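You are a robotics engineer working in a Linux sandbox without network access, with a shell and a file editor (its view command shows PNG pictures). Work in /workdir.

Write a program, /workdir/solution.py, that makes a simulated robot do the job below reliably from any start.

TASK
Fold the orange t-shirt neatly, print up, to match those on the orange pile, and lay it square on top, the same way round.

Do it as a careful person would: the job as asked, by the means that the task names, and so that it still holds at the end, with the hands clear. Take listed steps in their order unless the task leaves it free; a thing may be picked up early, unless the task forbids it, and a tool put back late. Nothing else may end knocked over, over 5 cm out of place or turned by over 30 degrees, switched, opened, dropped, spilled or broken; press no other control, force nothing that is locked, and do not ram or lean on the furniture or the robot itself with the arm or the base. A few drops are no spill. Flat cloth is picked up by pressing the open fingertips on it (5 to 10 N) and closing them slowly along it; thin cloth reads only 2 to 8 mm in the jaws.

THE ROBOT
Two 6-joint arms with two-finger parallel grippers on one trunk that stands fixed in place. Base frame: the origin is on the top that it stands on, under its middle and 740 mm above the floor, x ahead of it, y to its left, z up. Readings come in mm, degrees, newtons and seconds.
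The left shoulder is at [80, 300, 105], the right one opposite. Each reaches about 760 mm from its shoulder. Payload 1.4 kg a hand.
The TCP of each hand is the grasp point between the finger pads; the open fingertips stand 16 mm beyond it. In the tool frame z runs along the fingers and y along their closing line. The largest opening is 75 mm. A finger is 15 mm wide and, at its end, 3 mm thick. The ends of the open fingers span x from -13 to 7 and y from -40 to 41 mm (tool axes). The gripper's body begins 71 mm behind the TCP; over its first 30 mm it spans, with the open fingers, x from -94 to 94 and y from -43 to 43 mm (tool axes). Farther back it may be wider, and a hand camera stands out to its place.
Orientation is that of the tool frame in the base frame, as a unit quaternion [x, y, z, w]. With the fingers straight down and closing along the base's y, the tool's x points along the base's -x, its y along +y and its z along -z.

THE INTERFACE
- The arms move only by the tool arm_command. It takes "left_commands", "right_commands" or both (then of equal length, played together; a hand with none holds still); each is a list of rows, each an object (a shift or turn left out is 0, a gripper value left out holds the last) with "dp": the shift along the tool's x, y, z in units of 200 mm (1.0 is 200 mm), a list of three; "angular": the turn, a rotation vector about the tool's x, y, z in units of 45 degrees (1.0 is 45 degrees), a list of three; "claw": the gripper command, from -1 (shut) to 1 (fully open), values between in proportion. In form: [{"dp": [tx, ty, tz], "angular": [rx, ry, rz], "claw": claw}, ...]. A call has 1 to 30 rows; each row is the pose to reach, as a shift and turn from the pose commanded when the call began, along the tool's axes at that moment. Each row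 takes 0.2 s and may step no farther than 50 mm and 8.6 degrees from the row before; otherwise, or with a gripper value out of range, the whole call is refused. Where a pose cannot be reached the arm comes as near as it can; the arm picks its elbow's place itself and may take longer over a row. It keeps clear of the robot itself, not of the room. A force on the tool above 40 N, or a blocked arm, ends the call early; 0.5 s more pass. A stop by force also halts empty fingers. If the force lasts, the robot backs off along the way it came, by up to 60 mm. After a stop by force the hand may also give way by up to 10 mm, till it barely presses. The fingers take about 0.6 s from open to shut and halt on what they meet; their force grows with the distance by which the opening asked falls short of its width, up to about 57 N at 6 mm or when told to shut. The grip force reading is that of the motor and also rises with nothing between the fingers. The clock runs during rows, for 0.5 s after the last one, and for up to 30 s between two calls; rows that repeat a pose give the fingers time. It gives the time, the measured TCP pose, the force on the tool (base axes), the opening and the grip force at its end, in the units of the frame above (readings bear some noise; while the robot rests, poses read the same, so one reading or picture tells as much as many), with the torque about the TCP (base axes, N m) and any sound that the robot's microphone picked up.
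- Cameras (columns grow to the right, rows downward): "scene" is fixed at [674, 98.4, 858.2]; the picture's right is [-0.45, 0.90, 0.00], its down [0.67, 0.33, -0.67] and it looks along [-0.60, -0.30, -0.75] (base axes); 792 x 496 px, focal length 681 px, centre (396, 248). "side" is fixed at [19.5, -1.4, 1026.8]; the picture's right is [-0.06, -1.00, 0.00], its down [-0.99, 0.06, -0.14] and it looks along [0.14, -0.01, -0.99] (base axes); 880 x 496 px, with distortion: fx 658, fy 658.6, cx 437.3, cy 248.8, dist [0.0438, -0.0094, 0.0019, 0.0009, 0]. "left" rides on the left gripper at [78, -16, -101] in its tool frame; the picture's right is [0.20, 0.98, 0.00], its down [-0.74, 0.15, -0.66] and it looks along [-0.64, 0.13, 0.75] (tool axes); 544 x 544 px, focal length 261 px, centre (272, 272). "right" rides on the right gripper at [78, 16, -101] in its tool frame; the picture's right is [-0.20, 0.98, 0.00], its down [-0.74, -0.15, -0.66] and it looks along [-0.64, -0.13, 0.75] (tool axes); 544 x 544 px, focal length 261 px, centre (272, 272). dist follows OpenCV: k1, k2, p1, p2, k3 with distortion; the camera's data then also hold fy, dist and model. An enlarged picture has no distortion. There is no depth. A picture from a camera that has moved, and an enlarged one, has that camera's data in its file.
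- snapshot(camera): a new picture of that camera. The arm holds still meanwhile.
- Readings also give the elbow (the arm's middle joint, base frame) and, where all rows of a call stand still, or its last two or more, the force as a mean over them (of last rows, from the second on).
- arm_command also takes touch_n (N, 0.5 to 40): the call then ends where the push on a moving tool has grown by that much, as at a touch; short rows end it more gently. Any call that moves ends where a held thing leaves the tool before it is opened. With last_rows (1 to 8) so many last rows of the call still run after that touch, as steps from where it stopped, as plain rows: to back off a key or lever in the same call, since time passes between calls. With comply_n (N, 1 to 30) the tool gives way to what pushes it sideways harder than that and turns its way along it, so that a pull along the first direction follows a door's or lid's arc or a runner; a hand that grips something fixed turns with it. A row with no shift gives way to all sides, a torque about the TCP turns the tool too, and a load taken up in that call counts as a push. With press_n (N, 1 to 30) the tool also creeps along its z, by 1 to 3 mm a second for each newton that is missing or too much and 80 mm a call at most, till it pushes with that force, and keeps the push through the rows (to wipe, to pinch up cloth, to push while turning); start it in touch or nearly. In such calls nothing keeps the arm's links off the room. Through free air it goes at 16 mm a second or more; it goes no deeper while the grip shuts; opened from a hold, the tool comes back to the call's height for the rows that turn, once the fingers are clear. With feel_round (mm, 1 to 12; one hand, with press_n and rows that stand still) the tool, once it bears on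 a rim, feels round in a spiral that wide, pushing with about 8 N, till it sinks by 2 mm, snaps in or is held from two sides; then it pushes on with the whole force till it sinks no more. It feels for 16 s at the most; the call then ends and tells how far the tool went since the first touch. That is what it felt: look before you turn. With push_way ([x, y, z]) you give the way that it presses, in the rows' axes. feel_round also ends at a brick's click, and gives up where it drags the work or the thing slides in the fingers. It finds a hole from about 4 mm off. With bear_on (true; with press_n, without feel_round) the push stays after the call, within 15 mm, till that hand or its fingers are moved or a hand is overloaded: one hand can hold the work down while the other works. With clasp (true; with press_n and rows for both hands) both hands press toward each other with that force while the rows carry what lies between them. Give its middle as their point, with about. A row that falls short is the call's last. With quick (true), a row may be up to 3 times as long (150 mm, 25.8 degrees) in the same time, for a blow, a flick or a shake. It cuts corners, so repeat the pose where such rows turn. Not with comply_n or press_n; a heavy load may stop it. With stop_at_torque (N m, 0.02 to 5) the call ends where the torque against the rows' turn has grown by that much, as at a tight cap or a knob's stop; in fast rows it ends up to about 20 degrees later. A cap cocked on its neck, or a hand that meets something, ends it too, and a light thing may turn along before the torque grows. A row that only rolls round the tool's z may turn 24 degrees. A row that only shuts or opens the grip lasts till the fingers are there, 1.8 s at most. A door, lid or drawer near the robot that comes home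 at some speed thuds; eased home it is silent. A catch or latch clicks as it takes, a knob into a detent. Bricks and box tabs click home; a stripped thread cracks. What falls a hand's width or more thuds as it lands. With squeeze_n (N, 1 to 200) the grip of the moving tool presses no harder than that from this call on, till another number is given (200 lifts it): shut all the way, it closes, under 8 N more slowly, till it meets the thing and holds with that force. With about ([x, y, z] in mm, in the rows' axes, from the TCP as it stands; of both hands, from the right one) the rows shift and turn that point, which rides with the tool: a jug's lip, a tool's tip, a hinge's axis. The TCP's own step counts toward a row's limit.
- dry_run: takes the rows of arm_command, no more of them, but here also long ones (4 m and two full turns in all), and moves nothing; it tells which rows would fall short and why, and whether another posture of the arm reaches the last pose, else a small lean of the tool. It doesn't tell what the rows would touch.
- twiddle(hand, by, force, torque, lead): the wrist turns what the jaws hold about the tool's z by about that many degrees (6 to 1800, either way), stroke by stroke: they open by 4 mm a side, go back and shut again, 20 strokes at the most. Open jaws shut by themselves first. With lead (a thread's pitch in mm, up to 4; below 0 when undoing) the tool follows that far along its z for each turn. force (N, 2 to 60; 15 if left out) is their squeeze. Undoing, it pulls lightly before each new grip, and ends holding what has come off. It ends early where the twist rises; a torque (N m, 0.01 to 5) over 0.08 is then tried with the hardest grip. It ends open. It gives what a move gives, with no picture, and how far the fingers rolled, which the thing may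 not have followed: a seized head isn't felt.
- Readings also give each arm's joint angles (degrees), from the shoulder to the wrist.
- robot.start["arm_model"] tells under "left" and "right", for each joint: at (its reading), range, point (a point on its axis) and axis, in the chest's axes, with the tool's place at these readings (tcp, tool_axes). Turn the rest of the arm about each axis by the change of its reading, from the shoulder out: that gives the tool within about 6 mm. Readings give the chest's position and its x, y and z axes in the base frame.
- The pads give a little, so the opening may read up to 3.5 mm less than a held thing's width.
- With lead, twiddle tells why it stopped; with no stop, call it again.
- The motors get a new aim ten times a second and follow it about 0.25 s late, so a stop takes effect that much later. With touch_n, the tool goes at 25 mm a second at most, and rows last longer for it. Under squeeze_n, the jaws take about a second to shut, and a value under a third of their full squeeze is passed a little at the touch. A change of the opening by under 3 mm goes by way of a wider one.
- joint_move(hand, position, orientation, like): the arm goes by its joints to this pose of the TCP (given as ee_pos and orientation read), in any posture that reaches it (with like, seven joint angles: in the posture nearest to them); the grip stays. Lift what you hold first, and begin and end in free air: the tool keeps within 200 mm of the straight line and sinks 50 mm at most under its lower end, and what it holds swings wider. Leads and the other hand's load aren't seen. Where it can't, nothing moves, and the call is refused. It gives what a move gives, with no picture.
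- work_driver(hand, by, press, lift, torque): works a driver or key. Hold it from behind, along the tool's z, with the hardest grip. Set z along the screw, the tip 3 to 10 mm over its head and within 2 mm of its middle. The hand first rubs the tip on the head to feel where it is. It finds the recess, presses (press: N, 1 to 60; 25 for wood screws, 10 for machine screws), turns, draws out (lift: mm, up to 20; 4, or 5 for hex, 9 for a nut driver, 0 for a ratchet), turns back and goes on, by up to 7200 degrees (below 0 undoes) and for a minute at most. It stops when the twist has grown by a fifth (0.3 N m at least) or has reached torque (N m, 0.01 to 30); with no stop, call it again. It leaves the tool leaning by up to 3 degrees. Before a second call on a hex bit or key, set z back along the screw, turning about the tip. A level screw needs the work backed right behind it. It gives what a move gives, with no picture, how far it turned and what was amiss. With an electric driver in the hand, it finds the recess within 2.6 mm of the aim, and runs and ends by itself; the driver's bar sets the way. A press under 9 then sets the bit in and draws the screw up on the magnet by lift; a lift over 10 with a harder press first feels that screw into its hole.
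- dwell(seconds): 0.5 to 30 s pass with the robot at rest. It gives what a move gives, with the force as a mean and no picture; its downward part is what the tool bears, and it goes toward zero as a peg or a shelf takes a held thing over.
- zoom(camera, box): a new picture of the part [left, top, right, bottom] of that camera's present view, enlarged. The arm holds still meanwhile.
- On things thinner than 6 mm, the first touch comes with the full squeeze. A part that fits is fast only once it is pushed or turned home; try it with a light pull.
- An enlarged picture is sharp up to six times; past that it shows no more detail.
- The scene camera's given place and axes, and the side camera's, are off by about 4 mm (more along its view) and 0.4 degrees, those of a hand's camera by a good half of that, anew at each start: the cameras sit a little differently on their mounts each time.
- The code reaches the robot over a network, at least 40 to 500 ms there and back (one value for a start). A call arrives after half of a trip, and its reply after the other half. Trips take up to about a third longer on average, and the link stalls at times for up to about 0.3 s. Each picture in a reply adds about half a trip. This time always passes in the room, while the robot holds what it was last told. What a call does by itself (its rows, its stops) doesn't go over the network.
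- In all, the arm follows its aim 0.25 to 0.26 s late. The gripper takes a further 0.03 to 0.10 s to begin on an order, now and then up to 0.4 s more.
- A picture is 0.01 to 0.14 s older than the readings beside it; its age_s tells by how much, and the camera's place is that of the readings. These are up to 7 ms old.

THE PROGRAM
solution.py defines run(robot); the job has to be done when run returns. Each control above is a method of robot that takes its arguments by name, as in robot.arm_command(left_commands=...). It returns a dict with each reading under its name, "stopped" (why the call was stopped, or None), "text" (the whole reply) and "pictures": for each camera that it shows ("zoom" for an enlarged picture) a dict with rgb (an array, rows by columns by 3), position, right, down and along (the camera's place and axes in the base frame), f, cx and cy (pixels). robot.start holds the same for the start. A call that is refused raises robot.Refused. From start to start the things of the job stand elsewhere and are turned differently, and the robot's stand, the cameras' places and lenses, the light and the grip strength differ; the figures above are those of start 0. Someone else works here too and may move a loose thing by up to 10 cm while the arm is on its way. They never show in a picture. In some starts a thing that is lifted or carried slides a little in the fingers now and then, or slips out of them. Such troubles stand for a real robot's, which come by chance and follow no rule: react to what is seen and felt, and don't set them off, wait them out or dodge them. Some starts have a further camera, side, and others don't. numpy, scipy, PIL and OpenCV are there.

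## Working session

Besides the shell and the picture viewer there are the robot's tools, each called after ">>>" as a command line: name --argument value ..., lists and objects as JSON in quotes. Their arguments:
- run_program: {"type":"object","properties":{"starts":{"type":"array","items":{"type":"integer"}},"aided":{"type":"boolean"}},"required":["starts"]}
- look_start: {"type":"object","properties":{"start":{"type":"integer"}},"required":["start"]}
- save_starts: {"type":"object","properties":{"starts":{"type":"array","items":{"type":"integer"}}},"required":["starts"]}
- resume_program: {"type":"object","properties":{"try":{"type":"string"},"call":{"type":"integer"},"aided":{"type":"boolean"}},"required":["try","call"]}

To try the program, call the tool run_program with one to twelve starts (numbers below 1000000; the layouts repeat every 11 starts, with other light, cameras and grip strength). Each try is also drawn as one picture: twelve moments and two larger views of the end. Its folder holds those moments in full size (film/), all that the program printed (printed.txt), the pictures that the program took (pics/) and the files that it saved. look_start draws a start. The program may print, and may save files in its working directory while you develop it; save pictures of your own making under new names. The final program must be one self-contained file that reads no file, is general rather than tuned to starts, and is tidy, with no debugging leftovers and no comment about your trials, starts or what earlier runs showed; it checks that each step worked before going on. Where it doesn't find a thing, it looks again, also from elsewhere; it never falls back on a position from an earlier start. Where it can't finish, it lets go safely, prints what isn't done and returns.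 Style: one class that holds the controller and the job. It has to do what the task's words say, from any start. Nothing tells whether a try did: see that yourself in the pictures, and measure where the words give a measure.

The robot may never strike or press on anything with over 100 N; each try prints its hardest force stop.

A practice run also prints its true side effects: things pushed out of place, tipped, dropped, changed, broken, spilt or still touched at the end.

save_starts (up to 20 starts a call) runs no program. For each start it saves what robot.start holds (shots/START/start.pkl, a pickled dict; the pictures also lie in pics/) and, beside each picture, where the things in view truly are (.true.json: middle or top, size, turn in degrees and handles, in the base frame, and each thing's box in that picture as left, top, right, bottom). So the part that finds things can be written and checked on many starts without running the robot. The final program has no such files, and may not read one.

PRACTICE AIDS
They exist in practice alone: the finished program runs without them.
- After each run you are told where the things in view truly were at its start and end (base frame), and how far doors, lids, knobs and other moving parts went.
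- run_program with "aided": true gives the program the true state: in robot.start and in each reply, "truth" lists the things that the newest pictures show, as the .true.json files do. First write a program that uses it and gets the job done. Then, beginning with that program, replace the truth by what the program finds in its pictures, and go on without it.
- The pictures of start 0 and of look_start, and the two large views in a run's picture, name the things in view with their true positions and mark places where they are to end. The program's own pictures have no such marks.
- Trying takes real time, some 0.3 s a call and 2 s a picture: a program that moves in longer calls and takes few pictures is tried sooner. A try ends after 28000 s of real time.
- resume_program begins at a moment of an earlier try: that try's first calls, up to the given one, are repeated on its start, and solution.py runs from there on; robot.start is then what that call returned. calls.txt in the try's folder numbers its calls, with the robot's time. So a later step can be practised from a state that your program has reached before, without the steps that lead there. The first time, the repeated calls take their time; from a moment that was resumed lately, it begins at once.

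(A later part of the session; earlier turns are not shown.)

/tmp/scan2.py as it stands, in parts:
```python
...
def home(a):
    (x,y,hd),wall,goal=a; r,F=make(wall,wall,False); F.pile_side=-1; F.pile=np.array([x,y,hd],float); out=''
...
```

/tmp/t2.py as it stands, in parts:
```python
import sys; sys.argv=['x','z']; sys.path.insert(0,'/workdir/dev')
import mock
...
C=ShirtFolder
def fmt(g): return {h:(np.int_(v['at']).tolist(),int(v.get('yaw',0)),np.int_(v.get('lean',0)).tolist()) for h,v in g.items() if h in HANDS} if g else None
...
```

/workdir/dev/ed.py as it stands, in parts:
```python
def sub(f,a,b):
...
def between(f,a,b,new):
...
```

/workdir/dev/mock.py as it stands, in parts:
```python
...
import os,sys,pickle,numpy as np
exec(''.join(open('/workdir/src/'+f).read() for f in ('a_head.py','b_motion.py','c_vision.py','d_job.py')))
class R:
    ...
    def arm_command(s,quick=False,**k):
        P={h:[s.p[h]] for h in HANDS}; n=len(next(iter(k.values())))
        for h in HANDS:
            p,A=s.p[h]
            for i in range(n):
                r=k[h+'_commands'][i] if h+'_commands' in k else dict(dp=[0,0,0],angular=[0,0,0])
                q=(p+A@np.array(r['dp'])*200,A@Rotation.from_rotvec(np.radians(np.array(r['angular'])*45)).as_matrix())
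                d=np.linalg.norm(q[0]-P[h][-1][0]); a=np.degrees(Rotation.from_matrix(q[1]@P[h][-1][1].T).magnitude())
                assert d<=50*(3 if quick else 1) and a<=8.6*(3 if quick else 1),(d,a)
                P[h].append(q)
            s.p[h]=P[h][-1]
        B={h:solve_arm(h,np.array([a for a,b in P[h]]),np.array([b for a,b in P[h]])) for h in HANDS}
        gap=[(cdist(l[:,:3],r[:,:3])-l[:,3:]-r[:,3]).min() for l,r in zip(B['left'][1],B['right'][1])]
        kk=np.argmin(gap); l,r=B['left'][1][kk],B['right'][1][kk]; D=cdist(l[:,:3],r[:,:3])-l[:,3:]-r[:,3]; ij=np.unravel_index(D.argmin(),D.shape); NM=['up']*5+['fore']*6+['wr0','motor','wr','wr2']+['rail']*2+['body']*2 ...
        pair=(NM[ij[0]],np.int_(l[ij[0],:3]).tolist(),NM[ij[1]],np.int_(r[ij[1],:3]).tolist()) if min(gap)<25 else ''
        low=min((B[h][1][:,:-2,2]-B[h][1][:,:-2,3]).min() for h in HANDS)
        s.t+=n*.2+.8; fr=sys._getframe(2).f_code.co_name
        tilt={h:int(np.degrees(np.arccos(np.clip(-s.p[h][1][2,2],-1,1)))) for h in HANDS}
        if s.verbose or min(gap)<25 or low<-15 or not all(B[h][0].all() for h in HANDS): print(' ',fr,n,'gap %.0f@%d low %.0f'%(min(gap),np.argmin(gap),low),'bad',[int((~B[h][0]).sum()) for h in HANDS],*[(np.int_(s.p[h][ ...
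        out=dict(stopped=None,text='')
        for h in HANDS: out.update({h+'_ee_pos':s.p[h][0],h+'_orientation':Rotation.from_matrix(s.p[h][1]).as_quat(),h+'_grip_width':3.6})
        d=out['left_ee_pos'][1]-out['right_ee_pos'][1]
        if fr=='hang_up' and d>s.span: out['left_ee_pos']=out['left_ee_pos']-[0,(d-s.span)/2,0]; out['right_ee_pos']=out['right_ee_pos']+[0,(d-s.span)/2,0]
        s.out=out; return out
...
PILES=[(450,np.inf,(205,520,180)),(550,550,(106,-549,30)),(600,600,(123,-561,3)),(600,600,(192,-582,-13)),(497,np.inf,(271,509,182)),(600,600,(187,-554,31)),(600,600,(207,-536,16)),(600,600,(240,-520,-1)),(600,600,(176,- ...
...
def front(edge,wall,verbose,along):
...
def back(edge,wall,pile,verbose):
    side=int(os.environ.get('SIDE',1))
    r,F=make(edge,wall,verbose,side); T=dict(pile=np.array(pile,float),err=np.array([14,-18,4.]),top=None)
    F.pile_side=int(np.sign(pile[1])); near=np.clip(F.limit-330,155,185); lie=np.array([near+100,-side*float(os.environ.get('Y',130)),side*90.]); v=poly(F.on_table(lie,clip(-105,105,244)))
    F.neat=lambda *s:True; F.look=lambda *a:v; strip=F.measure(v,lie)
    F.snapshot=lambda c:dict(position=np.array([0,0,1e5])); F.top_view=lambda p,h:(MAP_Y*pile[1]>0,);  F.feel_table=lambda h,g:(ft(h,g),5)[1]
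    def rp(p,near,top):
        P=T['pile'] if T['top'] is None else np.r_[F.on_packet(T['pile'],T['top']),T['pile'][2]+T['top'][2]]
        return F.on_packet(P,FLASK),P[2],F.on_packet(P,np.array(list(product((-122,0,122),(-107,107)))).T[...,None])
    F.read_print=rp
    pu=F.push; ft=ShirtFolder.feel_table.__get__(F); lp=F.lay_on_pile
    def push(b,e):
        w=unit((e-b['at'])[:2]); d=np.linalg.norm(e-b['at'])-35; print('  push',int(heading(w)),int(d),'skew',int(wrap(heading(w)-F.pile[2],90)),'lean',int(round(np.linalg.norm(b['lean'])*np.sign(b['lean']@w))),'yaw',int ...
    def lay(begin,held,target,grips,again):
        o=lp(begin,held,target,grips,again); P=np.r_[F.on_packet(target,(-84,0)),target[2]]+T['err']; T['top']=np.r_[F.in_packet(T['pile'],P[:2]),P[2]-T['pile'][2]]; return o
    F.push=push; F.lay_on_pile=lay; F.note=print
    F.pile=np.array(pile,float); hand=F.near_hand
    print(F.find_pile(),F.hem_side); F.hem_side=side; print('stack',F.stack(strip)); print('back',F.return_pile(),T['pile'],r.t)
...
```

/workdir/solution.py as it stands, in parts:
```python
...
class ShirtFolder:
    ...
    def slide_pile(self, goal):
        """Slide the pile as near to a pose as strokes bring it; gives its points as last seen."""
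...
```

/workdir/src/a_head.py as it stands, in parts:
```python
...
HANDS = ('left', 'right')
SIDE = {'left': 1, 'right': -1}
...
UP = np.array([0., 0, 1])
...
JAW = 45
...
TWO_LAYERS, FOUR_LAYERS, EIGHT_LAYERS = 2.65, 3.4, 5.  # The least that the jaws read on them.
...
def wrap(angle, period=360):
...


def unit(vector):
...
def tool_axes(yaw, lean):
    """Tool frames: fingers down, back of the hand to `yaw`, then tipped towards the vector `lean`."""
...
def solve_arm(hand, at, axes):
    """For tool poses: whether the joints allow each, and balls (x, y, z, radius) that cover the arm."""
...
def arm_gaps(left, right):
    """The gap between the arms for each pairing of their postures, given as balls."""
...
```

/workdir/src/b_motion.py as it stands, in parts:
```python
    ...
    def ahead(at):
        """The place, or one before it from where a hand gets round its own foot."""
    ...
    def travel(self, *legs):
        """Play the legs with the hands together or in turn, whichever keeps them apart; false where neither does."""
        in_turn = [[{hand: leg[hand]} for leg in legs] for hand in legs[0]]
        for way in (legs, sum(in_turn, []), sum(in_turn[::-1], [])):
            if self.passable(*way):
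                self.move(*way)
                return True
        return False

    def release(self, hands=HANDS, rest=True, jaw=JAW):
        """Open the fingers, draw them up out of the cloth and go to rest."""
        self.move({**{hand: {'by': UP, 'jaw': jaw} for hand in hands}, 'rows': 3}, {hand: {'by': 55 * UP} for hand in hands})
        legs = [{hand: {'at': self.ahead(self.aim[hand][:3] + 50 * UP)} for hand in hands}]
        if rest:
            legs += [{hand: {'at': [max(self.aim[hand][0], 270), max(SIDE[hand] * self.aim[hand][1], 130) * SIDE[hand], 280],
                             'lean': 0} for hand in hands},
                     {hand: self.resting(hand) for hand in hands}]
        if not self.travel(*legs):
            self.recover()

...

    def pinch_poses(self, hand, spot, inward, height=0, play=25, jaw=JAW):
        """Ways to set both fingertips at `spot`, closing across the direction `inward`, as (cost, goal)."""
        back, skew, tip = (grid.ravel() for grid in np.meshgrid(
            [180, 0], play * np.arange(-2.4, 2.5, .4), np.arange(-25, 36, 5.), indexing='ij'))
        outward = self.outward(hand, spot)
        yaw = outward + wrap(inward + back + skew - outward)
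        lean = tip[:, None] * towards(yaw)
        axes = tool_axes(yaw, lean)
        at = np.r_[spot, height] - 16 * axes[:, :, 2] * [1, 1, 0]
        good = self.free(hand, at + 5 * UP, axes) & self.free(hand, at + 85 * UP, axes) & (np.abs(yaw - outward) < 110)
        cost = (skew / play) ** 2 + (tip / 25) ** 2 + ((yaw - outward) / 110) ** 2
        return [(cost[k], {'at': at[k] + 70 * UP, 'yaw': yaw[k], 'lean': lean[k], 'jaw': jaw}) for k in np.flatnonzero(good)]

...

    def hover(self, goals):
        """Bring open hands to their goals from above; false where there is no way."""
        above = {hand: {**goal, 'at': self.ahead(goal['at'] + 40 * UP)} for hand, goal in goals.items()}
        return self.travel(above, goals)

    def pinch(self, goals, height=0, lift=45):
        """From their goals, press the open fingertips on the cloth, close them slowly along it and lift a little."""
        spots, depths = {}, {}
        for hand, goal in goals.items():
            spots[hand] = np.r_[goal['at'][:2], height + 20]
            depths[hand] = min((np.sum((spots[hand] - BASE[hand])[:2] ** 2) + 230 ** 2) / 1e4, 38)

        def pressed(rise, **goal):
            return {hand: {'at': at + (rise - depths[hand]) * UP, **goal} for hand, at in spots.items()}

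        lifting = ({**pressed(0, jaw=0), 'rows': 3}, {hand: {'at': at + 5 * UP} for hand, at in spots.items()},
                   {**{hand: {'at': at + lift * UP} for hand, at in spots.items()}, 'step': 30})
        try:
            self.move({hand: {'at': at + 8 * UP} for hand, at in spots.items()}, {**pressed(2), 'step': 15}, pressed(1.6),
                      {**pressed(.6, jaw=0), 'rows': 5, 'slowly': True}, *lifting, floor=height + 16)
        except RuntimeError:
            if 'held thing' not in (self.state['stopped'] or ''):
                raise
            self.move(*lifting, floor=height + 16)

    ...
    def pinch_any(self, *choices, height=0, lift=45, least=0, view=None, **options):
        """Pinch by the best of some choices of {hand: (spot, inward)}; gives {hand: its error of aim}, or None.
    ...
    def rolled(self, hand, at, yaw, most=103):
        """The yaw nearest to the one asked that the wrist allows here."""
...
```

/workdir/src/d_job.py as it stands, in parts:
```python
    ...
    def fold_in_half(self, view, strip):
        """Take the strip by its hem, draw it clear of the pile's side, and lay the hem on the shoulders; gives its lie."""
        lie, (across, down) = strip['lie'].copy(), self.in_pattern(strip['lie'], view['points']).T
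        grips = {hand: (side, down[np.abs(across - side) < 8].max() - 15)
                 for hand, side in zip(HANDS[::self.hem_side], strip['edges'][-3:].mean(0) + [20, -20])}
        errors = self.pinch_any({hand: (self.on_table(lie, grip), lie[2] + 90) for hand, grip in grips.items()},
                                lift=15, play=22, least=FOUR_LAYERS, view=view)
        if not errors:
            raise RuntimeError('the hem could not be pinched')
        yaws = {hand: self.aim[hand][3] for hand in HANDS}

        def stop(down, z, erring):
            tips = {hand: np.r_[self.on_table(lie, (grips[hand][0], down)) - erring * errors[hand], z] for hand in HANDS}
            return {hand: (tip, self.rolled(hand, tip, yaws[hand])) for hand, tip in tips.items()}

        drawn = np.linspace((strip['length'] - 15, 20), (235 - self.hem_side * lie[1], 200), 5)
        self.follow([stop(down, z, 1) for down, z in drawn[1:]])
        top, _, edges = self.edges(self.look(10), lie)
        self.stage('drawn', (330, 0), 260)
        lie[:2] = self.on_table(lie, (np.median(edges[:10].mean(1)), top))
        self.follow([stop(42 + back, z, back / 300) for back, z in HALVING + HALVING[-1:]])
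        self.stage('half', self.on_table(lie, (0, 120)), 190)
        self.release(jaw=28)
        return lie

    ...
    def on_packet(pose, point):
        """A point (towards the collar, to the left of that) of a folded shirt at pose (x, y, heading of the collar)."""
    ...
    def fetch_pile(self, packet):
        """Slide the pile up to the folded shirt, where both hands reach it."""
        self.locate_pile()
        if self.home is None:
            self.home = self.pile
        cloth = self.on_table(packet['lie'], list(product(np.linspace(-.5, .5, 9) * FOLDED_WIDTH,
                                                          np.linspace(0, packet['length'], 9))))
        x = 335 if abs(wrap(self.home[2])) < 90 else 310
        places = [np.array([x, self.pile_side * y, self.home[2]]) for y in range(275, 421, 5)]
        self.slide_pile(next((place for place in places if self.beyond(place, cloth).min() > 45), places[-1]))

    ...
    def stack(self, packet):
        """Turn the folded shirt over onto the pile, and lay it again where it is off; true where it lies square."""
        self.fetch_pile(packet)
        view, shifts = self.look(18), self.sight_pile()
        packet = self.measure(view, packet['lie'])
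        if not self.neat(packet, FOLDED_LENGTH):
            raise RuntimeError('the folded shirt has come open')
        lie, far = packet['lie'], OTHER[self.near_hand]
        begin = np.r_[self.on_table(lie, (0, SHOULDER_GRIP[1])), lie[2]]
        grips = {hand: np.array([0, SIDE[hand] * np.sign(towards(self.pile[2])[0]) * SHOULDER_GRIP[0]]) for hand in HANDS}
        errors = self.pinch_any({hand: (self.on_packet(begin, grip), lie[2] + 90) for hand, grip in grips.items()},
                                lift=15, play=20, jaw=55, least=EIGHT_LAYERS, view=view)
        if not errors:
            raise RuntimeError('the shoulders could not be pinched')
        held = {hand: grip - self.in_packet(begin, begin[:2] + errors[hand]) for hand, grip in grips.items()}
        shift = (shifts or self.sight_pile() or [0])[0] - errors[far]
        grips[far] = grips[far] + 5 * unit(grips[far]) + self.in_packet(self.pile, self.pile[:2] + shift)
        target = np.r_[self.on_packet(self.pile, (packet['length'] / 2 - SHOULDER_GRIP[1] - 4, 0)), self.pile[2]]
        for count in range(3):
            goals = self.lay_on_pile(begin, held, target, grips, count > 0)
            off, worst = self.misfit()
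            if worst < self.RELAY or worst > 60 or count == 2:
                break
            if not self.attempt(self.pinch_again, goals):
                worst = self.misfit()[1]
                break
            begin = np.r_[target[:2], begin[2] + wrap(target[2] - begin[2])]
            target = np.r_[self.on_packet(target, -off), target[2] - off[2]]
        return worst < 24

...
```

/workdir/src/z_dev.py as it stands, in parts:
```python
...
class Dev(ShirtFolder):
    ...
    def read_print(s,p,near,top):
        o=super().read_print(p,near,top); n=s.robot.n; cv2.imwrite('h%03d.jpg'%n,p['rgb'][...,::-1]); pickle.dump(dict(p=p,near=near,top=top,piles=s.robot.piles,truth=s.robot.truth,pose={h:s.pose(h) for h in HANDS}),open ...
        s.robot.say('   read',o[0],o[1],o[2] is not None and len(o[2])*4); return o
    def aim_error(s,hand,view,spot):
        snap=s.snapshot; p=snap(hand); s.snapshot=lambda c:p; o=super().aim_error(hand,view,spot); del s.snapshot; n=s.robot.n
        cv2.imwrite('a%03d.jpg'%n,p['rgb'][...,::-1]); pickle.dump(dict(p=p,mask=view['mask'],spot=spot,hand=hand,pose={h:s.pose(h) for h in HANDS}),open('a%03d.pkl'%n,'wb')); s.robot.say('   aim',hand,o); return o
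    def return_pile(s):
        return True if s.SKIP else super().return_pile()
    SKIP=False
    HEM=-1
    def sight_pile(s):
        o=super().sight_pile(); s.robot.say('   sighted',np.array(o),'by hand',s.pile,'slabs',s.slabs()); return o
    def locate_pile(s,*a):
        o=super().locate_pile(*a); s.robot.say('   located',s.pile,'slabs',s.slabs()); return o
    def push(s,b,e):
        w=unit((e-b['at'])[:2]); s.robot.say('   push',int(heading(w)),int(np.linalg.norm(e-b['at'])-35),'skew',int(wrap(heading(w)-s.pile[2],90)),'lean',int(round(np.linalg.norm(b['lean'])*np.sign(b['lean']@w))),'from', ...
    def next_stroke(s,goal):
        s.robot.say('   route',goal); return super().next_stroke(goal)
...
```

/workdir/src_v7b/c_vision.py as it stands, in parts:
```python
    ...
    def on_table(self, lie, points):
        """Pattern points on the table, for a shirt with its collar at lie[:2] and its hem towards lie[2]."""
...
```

```bash
cd /workdir; cat > /tmp/e4.py <<'EOF'
import sys; sys.path.insert(0,'/workdir/dev')
from ed import *
between('b_motion.py','    def hover(','    def pinch(','''    def hover(self, goals):
        """Bring open hands to their goals from above, or from farther apart; false where there is no way."""
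        middle = np.mean([goal['at'] for goal in goals.values()], 0)
        ways = [{hand: self.ahead(goal['at'] + 40 * UP) for hand, goal in goals.items()}]
        ways += [{hand: goal['at'] + up * UP + apart * unit(goal['at'] - middle) for hand, goal in goals.items()}
                 for up, apart in ((40, 0), (30, 25), (80, 25), (80, 60))]
        return any(self.travel({hand: {**goal, 'at': way[hand]} for hand, goal in goals.items()}, goals) for way in ways)

''')
sub('b_motion.py',"""        for way in (legs, sum(in_turn, []), sum(in_turn[::-1], [])):
""","""        orders = (in_turn, in_turn[::-1])
        for way in (legs, *(sum(order, []) for order in orders), *(sum(zip(*order), ()) for order in orders)):
""")
sub('b_motion.py',"""def pinch_poses(self, hand, spot, inward, height=0, play=25, jaw=JAW):""","""def pinch_poses(self, hand, spot, inward, height=0, play=25, jaw=JAW, backs=(180, 0)):""")
sub('b_motion.py',"""            [180, 0], play * np.arange""","""            backs, play * np.arange""")
sub('b_motion.py',"""            legs += [{hand: {'at': [max(self.aim[hand][0], 270), max(SIDE[hand] * self.aim[hand][1], 130) * SIDE[hand], 280],
                             'lean': 0} for hand in hands},
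""","""            ways = {hand: [max(self.aim[hand][0], 270), max(SIDE[hand] * self.aim[hand][1], 130) * SIDE[hand], 280]
                    for hand in hands}
            legs += [{hand: {'at': at, 'yaw': self.rolled(hand, at, self.aim[hand][3], 90), 'lean': 0} for hand, at in ways.items()},
""")
sub('d_job.py',"""errors = self.pinch_any({hand: (self.on_packet(begin, grip), lie[2] + 90) for hand, grip in grips.items()},
                                lift=15, play=20, jaw=55, least=EIGHT_LAYERS, view=view)""","""errors = self.pinch_any({hand: (self.on_packet(begin, grip), wrap(lie[2] + 90, 180)) for hand, grip in grips.items()},
                                lift=15, play=20, jaw=55, backs=[0], least=EIGHT_LAYERS, view=view)""")
sub('d_job.py',"""errors = self.pinch_any({hand: (self.on_table(lie, grip), lie[2] + 90) for hand, grip in grips.items()},
                                lift=15, play=22, least=FOUR_LAYERS, view=view)""","""errors = self.pinch_any({hand: (self.on_table(lie, grip), wrap(lie[2] + 90, 180)) for hand, grip in grips.items()},
                                lift=15, play=22, backs=[0], least=FOUR_LAYERS, view=view)""")
sub('d_job.py',"x = 335 if abs(wrap(self.home[2])) < 90 else 310","x = 345 + max(self.pile_side * wrap(self.home[2], 180), 0) if abs(wrap(self.home[2])) < 90 else 310")
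EOF
python3 /tmp/e4.py; sed -i "s/'_grip_width':3.6/'_grip_width':6.6/" dev/mock.py; cat > /tmp/t3.py <<'EOF'
exec(open('/tmp/t2.py').read().split("if __name__")[0])
ka=C.keep_apart
def keep_apart(s,stops):
    o=ka(s,stops); B={h:solve_arm(h,np.array([g[h]['at'] for g in o]),tool_axes(np.array([g[h]['yaw'] for g in o]),np.array([g[h]['lean'] for g in o])))[1] for h in HANDS}
    print('   ka',len(o),'gap',int(np.diag(arm_gaps(B['left'],B['right'])).min()),'lean',[int(max(np.linalg.norm(g[h]['lean']) for g in o)) for h in HANDS],fmt(o[-1])); return o
C.keep_apart=keep_apart
import os
if 'F' in os.environ:
  for a in [(600,600),(550,550),(450,np.inf),(497,np.inf)]:
    print('==',a)
    try: front(*a,False,0)
    except Exception as e: print('ERR',e)
else:
  for i in map(int,os.environ.get('ONLY','0 1 2 3 4 5 6 7 8 9 10').split()):
    print('==',i)
    try: back(*PILES[i],False)
    except Exception as e: print('ERR',e)
EOF
sed -i 's/err=np.array(\[14,-18,4.\])/err=np.array([4,-8,2.])/' dev/mock.py
F=1 python3 /tmp/t3.py | cut -c1-200 | grep -v -E "push|JOINT|attempt|release|^lay|array|gaps"; python3 /tmp/t3.py | cut -c1-200 | grep -v -E "push|JOINT|attempt|release|^ \[|^True|gaps"
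```

```text
== (600, 600)
   bp 0.9 {'left': ([310, 290, 70], -90, [0, 0]), 'right': ([300, -150, 70], 89, [0, 0])} [212, 206]
   bp 4.2 {'left': ([530, 145, 70], -125, [11, 16]), 'right': ([526, -146, 70], -24, [27, -12])} [13, 13]
   bp 6.0 {'right': ([532, 24, 70], 20, [32, 12])} [2]
   bp 0.9 {'left': ([356, 165, 70], -86, [0, 0]), 'right': ([377, -243, 70], 93, [0, 0])} [288, 217]
   bp 1.1 {'left': ([438, 165, 70], 0, [5, 0]), 'right': ([506, -152, 70], 0, [25, 0])} [36, 112]
  travel 12 gap 178@2 low 63 bad [0, 1] ([320, 344, 359], 43) ([319, -344, 359], 43) 
   bp 8.2 {'left': ([195, 171, 70], -17, [33, -10]), 'right': ([360, 163, 70], 35, [28, 20])} [149, 5]
   ka 4 gap 62 lean [36, 57] {'left': ([199, 237, 210], -17, [23, -10]), 'right': ([364, 225, 206], 35, [18, 54])}
   ka 7 gap 72 lean [28, 51] {'left': ([199, -82, 34], -17, [23, -15]), 'right': ([369, -92, 33], 35, [-6, 34])}
half [ 286. -128.   90.]
== (550, 550)
   bp 0.9 {'left': ([310, 290, 70], -90, [0, 0]), 'right': ([300, -150, 70], 89, [0, 0])} [212, 206]
   bp 3.8 {'left': ([481, 146, 70], -125, [8, 12]), 'right': ([476, -146, 70], -24, [27, -12])} [16, 16]
   bp 2.3 {'right': ([484, 36, 70], -2, [34, -1])} [6]
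   bp 0.9 {'left': ([335, 176, 70], -87, [0, 0]), 'right': ([356, -233, 70], 92, [0, 0])} [276, 221]
   bp 1.7 {'left': ([414, 175, 70], 0, [10, 0]), 'right': ([484, -142, 70], 0, [30, 0])} [13, 89]
   bp 7.7 {'left': ([172, 180, 70], -8, [34, -5]), 'right': ([338, 173, 70], 35, [28, 20])} [136, 6]
   ka 4 gap 58 lean [36, 52] {'left': ([177, 236, 210], -8, [24, -5]), 'right': ([341, 226, 207], 35, [23, 47])}
   ka 7 gap 71 lean [28, 46] {'left': ([177, -82, 34], -8, [24, -15]), 'right': ([347, -92, 34], 35, [-6, 32])}
half [ 264. -128.   90.]
== (450, inf)
   bp 0.9 {'left': ([310, 290, 70], -90, [0, 0]), 'right': ([300, -150, 70], 89, [0, 0])} [212, 206]
   bp 0.7 {'left': ([428, 150, 70], 44, [0, 0]), 'right': ([428, -150, 70], -44, [0, 0])} [174, 174]
   bp 1.4 {'right': ([430, 44, 70], -2, [24, -1])} [24]
   bp 0.8 {'left': ([326, 180, 70], -87, [0, 0]), 'right': ([347, -228, 70], 93, [0, 0])} [276, 223]
   bp 0.1 {'left': ([410, 178, 70], 0, [0, 0]), 'right': ([435, -176, 70], 0, [0, 0])} [125, 138]
   bp 7.7 {'left': ([162, 184, 70], -8, [34, -5]), 'right': ([330, 177, 70], 35, [28, 20])} [132, 6]
   ka 4 gap 64 lean [35, 52] {'left': ([166, 236, 210], -8, [29, -5]), 'right': ([333, 226, 207], 35, [23, 47])}
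   ka 7 gap 72 lean [29, 46] {'left': ([166, -82, 34], -8, [24, -15]), 'right': ([338, -92, 34], 35, [-6, 32])}
half [ 253.7 -128.1   89.8]
== (497, inf)
   bp 0.9 {'left': ([310, 290, 70], -90, [0, 0]), 'right': ([300, -150, 70], 89, [0, 0])} [212, 206]
   bp 0.8 {'left': ([474, 149, 70], 44, [3, 3]), 'right': ([474, -149, 70], -45, [3, -3])} [133, 133]
   bp 2.2 {'right': ([474, 38, 70], -8, [34, -5])} [12]
   bp 0.8 {'left': ([326, 180, 70], -87, [0, 0]), 'right': ([347, -228, 70], 93, [0, 0])} [276, 223]
   bp 0.2 {'left': ([410, 178, 70], 0, [0, 0]), 'right': ([480, -137, 70], 0, [10, 0])} [95, 138]
   bp 7.7 {'left': ([162, 184, 70], -8, [34, -5]), 'right': ([330, 177, 70], 35, [28, 20])} [132, 6]
   ka 4 gap 64 lean [35, 52] {'left': ([166, 236, 210], -8, [29, -5]), 'right': ([333, 226, 207], 35, [23, 47])}
   ka 7 gap 72 lean [29, 46] {'left': ([166, -82, 34], -8, [24, -15]), 'right': ([338, -92, 34], 35, [-6, 32])}
half [ 253.7 -128.1   89.8]
== 0
   bp 8.3 {'left': ([335, -88, 70], 47, [-10, -11]), 'right': ([171, -91, 70], 0, [20, 0])} [49, 161]
   ka 16 gap 66 lean [52, 68] {'left': ([433, 355, 306], 110, [29, -11]), 'right': ([433, 182, 300], 90, [35, 59])}
   ka 8 gap 76 lean [25, 64] {'left': ([226, 356, 74], 120, [4, -16]), 'right': ([225, 186, 73], 90, [10, 29])}
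laid [-5.2  8.   2. ] flask [-37.3  10.4] over [[ 8.8 -4.3]
   ka 8 gap 64 lean [29, 67] {'left': ([410, 362, 306], 112, [29, -1]), 'right': ([409, 191, 300], 89, [29, 61])}
   ka 8 gap 76 lean [24, 63] {'left': ([203, 368, 74], 119, [4, -11]), 'right': ([201, 198, 72], 89, [2, 36])}
laid [18.7 -3.7  1. ] flask [-13.4   0. ] over [[-16.9   5.4]
  travel 17 gap 72@15 low 63 bad [0, 1] ([203, 368, 129], 12) ([201, 198, 127], 36) 
   ka 8 gap 77 lean [29, 68] {'left': ([423, 356, 306], 111, [29, -1]), 'right': ([419, 186, 300], 88, [36, 58])}
   ka 8 gap 67 lean [24, 64] {'left': ([217, 365, 74], 119, [0, -16]), 'right': ([212, 195, 73], 88, [4, 28])}
laid [6.8 1.  0.5] flask [-25.2   5.3] over [[-5.8 -0.4]
stack True
back True [206.1 529.1 180. ] 286.2
== 1
   bp 6.9 {'left': ([177, -88, 70], -24, [31, -14]), 'right': ([345, -93, 70], -16, [-14, 4])} [106, 135]
   ka 16 gap 52 lean [71, 58] {'left': ([190, -301, 299], -84, [4, -71]), 'right': ([262, -453, 302], -76, [54, 7])}
   ka 8 gap 64 lean [71, 42] {'left': ([374, -198, 72], -84, [2, -41]), 'right': ([452, -350, 73], -76, [15, 24])}
laid [-1.5 -8.9  2. ] flask [-33.7  -6.5] over [[ 5.1 12.7]
   ka 8 gap 64 lean [71, 44] {'left': ([201, -277, 299], -85, [-2, -71]), 'right': ([270, -430, 304], -77, [44, 2])}
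   ka 8 gap 69 lean [66, 39] {'left': ([385, -178, 72], -85, [2, -41]), 'right': ([460, -331, 73], -77, [19, 22])}
laid [16.8  4.8  1. ] flask [-15.2   8.5] over [[-15.   -3.1]
stack True
back True [ 109.3 -554.7   30. ] 220.00000000000009
== 2
   bp 7.2 {'left': ([199, -86, 70], -32, [29, -18]), 'right': ([365, -92, 70], -16, [-9, 2])} [112, 131]
   ka 16 gap 55 lean [60, 55] {'left': ([210, -198, 301], -119, [6, -60]), 'right': ([212, -365, 304], -103, [39, -20])}
   ka 8 gap 60 lean [60, 37] {'left': ([421, -190, 72], -119, [11, -35]), 'right': ([430, -362, 74], -103, [4, 16])}
laid [ 2.4 -8.2  2. ] flask [-29.8  -5.7] over [[ 1.2 11.9]
   ka 8 gap 60 lean [55, 46] {'left': ([225, -183, 302], -120, [-5, -55]), 'right': ([221, -352, 304], -94, [45, -10])}
   ka 8 gap 68 lean [56, 41] {'left': ([435, -178, 72], -120, [4, -40]), 'right': ([441, -348, 74], -104, [5, 9])}
laid [14.8  4.4  1. ] flask [-17.2   8.1] over [[-13.1  -2.7]
stack True
back True [ 123. -561.    3.] 253.4000000000002
== 3
   bp 7.2 {'left': ([199, -86, 70], -32, [29, -18]), 'right': ([365, -92, 70], -16, [-9, 2])} [112, 131]
   ka 16 gap 64 lean [60, 57] {'left': ([247, -192, 301], -135, [-7, -60]), 'right': ([202, -355, 304], -119, [39, -23])}
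ERR the right hand cannot reach [ 217. -333.  310. -110.   49.  -13.    0.]
== 4
   bp 8.3 {'left': ([335, -88, 70], 47, [-10, -11]), 'right': ([171, -91, 70], 0, [20, 0])} [49, 161]
   ka 16 gap 66 lean [53, 68] {'left': ([428, 358, 306], 111, [29, -9]), 'right': ([434, 186, 300], 92, [35, 59])}
   ka 8 gap 77 lean [25, 64] {'left': ([222, 352, 74], 120, [0, -14]), 'right': ([225, 183, 73], 92, [15, 29])}
laid [-4.9  8.1  2. ] flask [-37.   10.6] over [[ 8.6 -4.4]
   ka 8 gap 69 lean [30, 67] {'left': ([406, 366, 306], 113, [29, -4]), 'right': ([409, 195, 300], 91, [30, 61])}
   ka 8 gap 67 lean [25, 63] {'left': ([200, 364, 74], 119, [0, -9]), 'right': ([201, 194, 72], 91, [5, 36])}
laid [18.6 -3.8  1. ] flask [-13.5  -0.1] over [[-16.7   5.4]
   ka 8 gap 74 lean [30, 68] {'left': ([418, 361, 306], 112, [29, -4]), 'right': ([420, 189, 300], 90, [32, 61])}
   ka 8 gap 69 lean [25, 64] {'left': ([211, 361, 74], 118, [4, -14]), 'right': ([212, 191, 73], 90, [7, 31])}
laid [6.9 1.  0.5] flask [-25.2   5.4] over [[-5.9 -0.4]
stack True
back True [271. 509. 182.] 237.00000000000009
== 5
   bp 7.2 {'left': ([199, -86, 70], -32, [29, -18]), 'right': ([365, -92, 70], -16, [-9, 2])} [112, 131]
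   ka 16 gap 50 lean [77, 51] {'left': ([200, -325, 298], -91, [-4, -77]), 'right': ([274, -474, 304], -75, [44, -2])}
   ka 8 gap 58 lean [77, 39] {'left': ([381, -218, 71], -91, [0, -47]), 'right': ([463, -369, 74], -75, [4, 17])}
laid [-1.9 -8.9  2. ] flask [-34.   -6.5] over [[ 5.5 12.7]
   ka 8 gap 57 lean [74, 41] {'left': ([209, -301, 299], -92, [-1, -74]), 'right': ([281, -451, 304], -76, [41, -2])}
   ka 8 gap 62 lean [69, 36] {'left': ([390, -199, 72], -92, [8, -39]), 'right': ([472, -349, 74], -76, [1, 17])}
laid [17.   4.8  1. ] flask [-15.1   8.5] over [[-15.2  -3.1]
stack True
back True [ 187. -554.   31.] 198.40000000000006
== 6
   bp 7.2 {'left': ([199, -86, 70], -32, [29, -18]), 'right': ([365, -92, 70], -16, [-9, 2])} [112, 131]
   ka 16 gap 61 lean [65, 54] {'left': ([198, -244, 300], -106, [-2, -65]), 'right': ([234, -408, 304], -90, [42, -9])}
   ka 8 gap 68 lean [60, 42] {'left': ([401, -189, 72], -106, [2, -40]), 'right': ([444, -356, 74], -90, [7, 20])}
laid [ 0.4 -8.8  2. ] flask [-31.7  -6.3] over [[ 3.1 12.5]
   ka 8 gap 64 lean [60, 48] {'left': ([210, -225, 301], -107, [-2, -60]), 'right': ([242, -391, 303], -91, [48, -1])}
   ka 8 gap 69 lean [55, 43] {'left': ([414, -173, 72], -107, [2, -40]), 'right': ([454, -340, 74], -91, [8, 18])}
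laid [15.8  4.7  1. ] flask [-16.3   8.4] over [[-14.   -3. ]
stack True
back True [ 207. -536.   16.] 206.40000000000006
== 7
   bp 7.2 {'left': ([199, -86, 70], -32, [29, -18]), 'right': ([365, -92, 70], -16, [-9, 2])} [112, 131]
   ka 16 gap 55 lean [60, 52] {'left': ([208, -185, 301], -123, [0, -60]), 'right': ([197, -351, 303], -117, [44, -27])}
   ka 8 gap 58 lean [61, 45] {'left': ([419, -191, 72], -123, [4, -40]), 'right': ([417, -362, 74], -107, [4, 9])}
laid [ 2.9 -7.9  2. ] flask [-29.2  -5.5] over [[ 0.6 11.6]
   ka 8 gap 60 lean [62, 44] {'left': ([222, -171, 301], -124, [0, -62]), 'right': ([209, -338, 304], -108, [38, -22])}
   ka 8 gap 66 lean [62, 37] {'left': ([434, -181, 71], -124, [0, -42]), 'right': ([426, -353, 74], -108, [8, 14])}
laid [14.6  4.2  1. ] flask [-17.5   8. ] over [[-12.8  -2.6]
stack True
back True [ 240. -520.   -1.] 202.40000000000006
== 8
   bp 7.2 {'left': ([199, -86, 70], -32, [29, -18]), 'right': ([365, -92, 70], -16, [-9, 2])} [112, 131]
   ka 16 gap 59 lean [65, 51] {'left': ([197, -247, 300], -105, [-2, -65]), 'right': ([235, -410, 304], -89, [44, -9])}
   ka 8 gap 67 lean [60, 39] {'left': ([399, -188, 72], -105, [2, -40]), 'right': ([446, -354, 74], -89, [4, 20])}
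laid [ 0.3 -8.8  2. ] flask [-31.8  -6.4] over [[ 3.3 12.5]
   ka 8 gap 56 lean [60, 40] {'left': ([208, -227, 301], -106, [2, -60]), 'right': ([245, -391, 305], -90, [40, -6])}
   ka 8 gap 65 lean [55, 40] {'left': ([411, -172, 72], -106, [7, -35]), 'right': ([455, -338, 74], -90, [5, 18])}
laid [15.9  4.7  1. ] flask [-16.2   8.4] over [[-14.1  -3. ]
stack True
back True [ 183.1 -521.    17. ] 207.20000000000005
== 9
   bp 7.2 {'left': ([199, -86, 70], -32, [29, -18]), 'right': ([365, -92, 70], -16, [-9, 2])} [112, 131]
   ka 16 gap 60 lean [62, 52] {'left': ([272, -192, 301], -142, [-2, -62]), 'right': ([208, -349, 303], -122, [44, -25])}
   ka 8 gap 66 lean [58, 44] {'left': ([469, -265, 69], -142, [9, -57]), 'right': ([414, -426, 74], -122, [9, 0])}
laid [ 5.3 -6.1  2. ] flask [-26.8  -3.7] over [[-1.8  9.8]
   ka 8 gap 63 lean [59, 45] {'left': ([285, -184, 302], -143, [-5, -57]), 'right': ([219, -342, 304], -118, [42, -15])}
   ka 8 gap 74 lean [56, 43] {'left': ([479, -261, 69], -143, [19, -52]), 'right': ([422, -422, 74], -121, [12, 4])}
laid [13.4  3.3  1. ] flask [-18.7   7.1] over [[-11.6  -1.7]
stack True
back True [ 111. -567.  -20.] 246.20000000000002
== 10
   bp 7.2 {'left': ([199, -86, 70], -32, [29, -18]), 'right': ([365, -92, 70], -16, [-9, 2])} [112, 131]
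   ka 16 gap 53 lean [77, 55] {'left': ([191, -311, 298], -92, [-2, -77]), 'right': ([263, -462, 303], -76, [49, 0])}
   ka 8 gap 61 lean [73, 37] {'left': ([373, -209, 72], -92, [10, -37]), 'right': ([455, -360, 74], -76, [2, 19])}
laid [-1.7 -8.9  2. ] flask [-33.9  -6.5] over [[ 5.3 12.7]
   ka 8 gap 54 lean [69, 41] {'left': ([201, -287, 300], -93, [-1, -69]), 'right': ([271, -438, 304], -77, [41, -4])}
   ka 8 gap 68 lean [69, 36] {'left': ([385, -188, 72], -93, [3, -39]), 'right': ([464, -341, 74], -77, [1, 20])}
laid [16.9  4.8  1. ] flask [-15.1   8.5] over [[-15.1  -3.1]
stack True
back True [ 182.  -538.1   30. ] 216.2000000000001
```

```bash
cd /workdir; SIDE=-1 ONLY=7 python3 /tmp/t3.py | cut -c1-200 | grep -v -E "push|JOINT|attempt|release|^ \[|^True|gaps"; SIDE=-1 F=1 python3 /tmp/t3.py | cut -c1-200 | grep -v -E "push|JOINT|attempt|release|^lay|array|gaps" | head -12; cat src/{a_head,b_motion,c_vision,d_job,z_dev}.py > solution.py; python3 -m pyflakes solution.py 2>&1 | head
```

```text
== 7
   bp 7.2 {'left': ([365, 92, 70], 15, [-9, -2]), 'right': ([199, 87, 70], 31, [29, 18])} [131, 112]
   bp inf None [77, 0]
ERR the arms cannot pass each other
== (600, 600)
   bp 0.9 {'left': ([310, 290, 70], -90, [0, 0]), 'right': ([300, -150, 70], 89, [0, 0])} [212, 206]
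   bp 4.2 {'left': ([530, 145, 70], -125, [11, 16]), 'right': ([526, -146, 70], -24, [27, -12])} [13, 13]
   bp 6.0 {'left': ([532, -24, 70], -20, [32, -12])} [2]
   bp 0.9 {'left': ([377, 243, 70], -93, [0, 0]), 'right': ([356, -165, 70], 87, [0, 0])} [288, 217]
   bp 1.1 {'left': ([506, 152, 70], 0, [25, 0]), 'right': ([439, -163, 70], 0, [5, 0])} [36, 110]
  travel 12 gap 176@2 low 63 bad [1, 0] ([319, 345, 360], 43) ([320, -344, 359], 43) 
   bp 8.2 {'left': ([360, -163, 70], -35, [28, -20]), 'right': ([195, -171, 70], 17, [33, 10])} [149, 5]
   ka 4 gap 62 lean [57, 36] {'left': ([364, -225, 206], -35, [18, -54]), 'right': ([199, -237, 210], 17, [23, 10])}
   ka 7 gap 72 lean [51, 28] {'left': ([369, 92, 33], -35, [-6, -34]), 'right': ([199, 82, 34], 17, [23, 15])}
half [286. 128. -90.]
== (550, 550)
python3.13: No module named pyflakes
```

```bash
cd /workdir; cat > /tmp/e5.py <<'EOF'
import sys; sys.path.insert(0,'/workdir/dev')
from ed import *
sub('z_dev.py',"    SKIP=False\n","""    SKIP=True
    def fetch_pile(s,p):
        if s.t0>100 and s.HEM:
            s.locate_pile(); s.home=s.pile; s.slide_pile(np.r_[310,-285,s.pile[2]]); s.pile=s.pile+[0,0,180]
        else: super().fetch_pile(p)
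""")
EOF
python3 /tmp/e5.py; cat > /tmp/t4.py <<'EOF'
exec(open('/tmp/t3.py').read().split("import os")[0])
def fp(s,p): s.locate_pile(); s.home=s.pile; s.slide_pile(np.r_[310,-285,s.pile[2]]); s.pile=s.pile+[0,0,180]
C.fetch_pile=fp; C.return_pile=lambda s:1
back(*PILES[7],False)
EOF
SIDE=-1 python3 /tmp/t4.py | cut -c1-200 | head -12;  cat src/{a_head,b_motion,c_vision,d_job,z_dev}.py > solution.py
```

```text
True 1
  push 74 134 skew -14 lean 5 yaw -91 from [ 240. -520.   -1.]
  push 74 110 skew -14 lean 5 yaw -91 from [ 274.9 -389.8   -1. ]
   bp 9.1 {'left': ([197, 93, 70], -8, [34, -4]), 'right': ([356, 86, 70], 39, [22, 19])} [160, 32]
   gaps [507, 510, 482, 428, 368, 301, 227, 157, 101, 63, 30, 8, 27, 44]
   gaps [507, 508, 512, 488, 458, 417, 377, 339, 303, 290, 275, 276, 260, 233, 203, 171, 138, 106, 79, 64, 42, 22, 44]
   gaps [507, 510, 512, 485, 449, 408, 366, 321, 280, 242, 208, 179, 198, 162, 129, 102, 57, 24, 16, 5, 0, 21, 44]
   gaps [507, 508, 512, 488, 458, 417, 377, 339, 303, 281, 254, 222, 186, 150, 119, 93, 69, 40, 29, 8, 21, 22, 44]
   gaps [507, 510, 512, 485, 449, 408, 366, 321, 280, 242, 208, 179, 150, 121, 86, 40, 16, 20, -2, 8, 0, 21, 44]
   ka 16 gap 66 lean [68, 45] {'left': ([429, -192, 300], -99, [29, -61]), 'right': ([423, -365, 305], -51, [37, 11])}
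   ka 8 gap 76 lean [66, 34] {'left': ([220, -191, 72], -99, [9, -36]), 'right': ([217, -363, 74], -51, [7, 16])}
laid [-5.1  7.9  2. ] flask [-37.3  10.4] over [[ 8.8 -4.3]
```

>>> resume_program --try "013_start18" --call 85 --aided true

```text
start 18: the program ran to its end; ended at 455 s after 158 calls; force stops 0; side effects: club pile was pushed out of place; picture: runs/023_start18/film.png
truly, at the start (base frame, mm): orange t-shirt middle [207.0, -116.0, 30.0], its own corners (two of the hem, then the upper outer ends) [[134.0, -82.0, 2.0], [191.0, -142.0, 4.0], [180.0, -198.0, 1.0], [169.0, -19.0, 1.0]], the middle of its top edge [301.0, -158.0, 9.0], 18% lying open; folded orange t-shirt middle [248.0, -518.0, 10.0], turned -93.0 degrees; folded orange t-shirt middle [240.0, -520.0, 31.0], turned -91.0 degrees
truly, at the end (base frame, mm): orange t-shirt middle [273.0, -314.0, 61.0], its own corners (two of the hem, then the upper outer ends) [[220.0, -284.0, 63.0], [341.0, -200.0, 49.0], [244.0, -335.0, 74.0], [220.0, -329.0, 55.0]], the middle of its top edge [272.0, -259.0, 82.0], 19% lying open; folded orange t-shirt middle [300.0, -271.0, 31.0], turned -84.0 degrees; folded orange t-shirt middle [311.0, -275.0, 10.0], turned -87.0 degrees
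Trouble 447: stack the print on the pile does not show
t 454.4
Not done: the shirt does not lie square on the pile.
```

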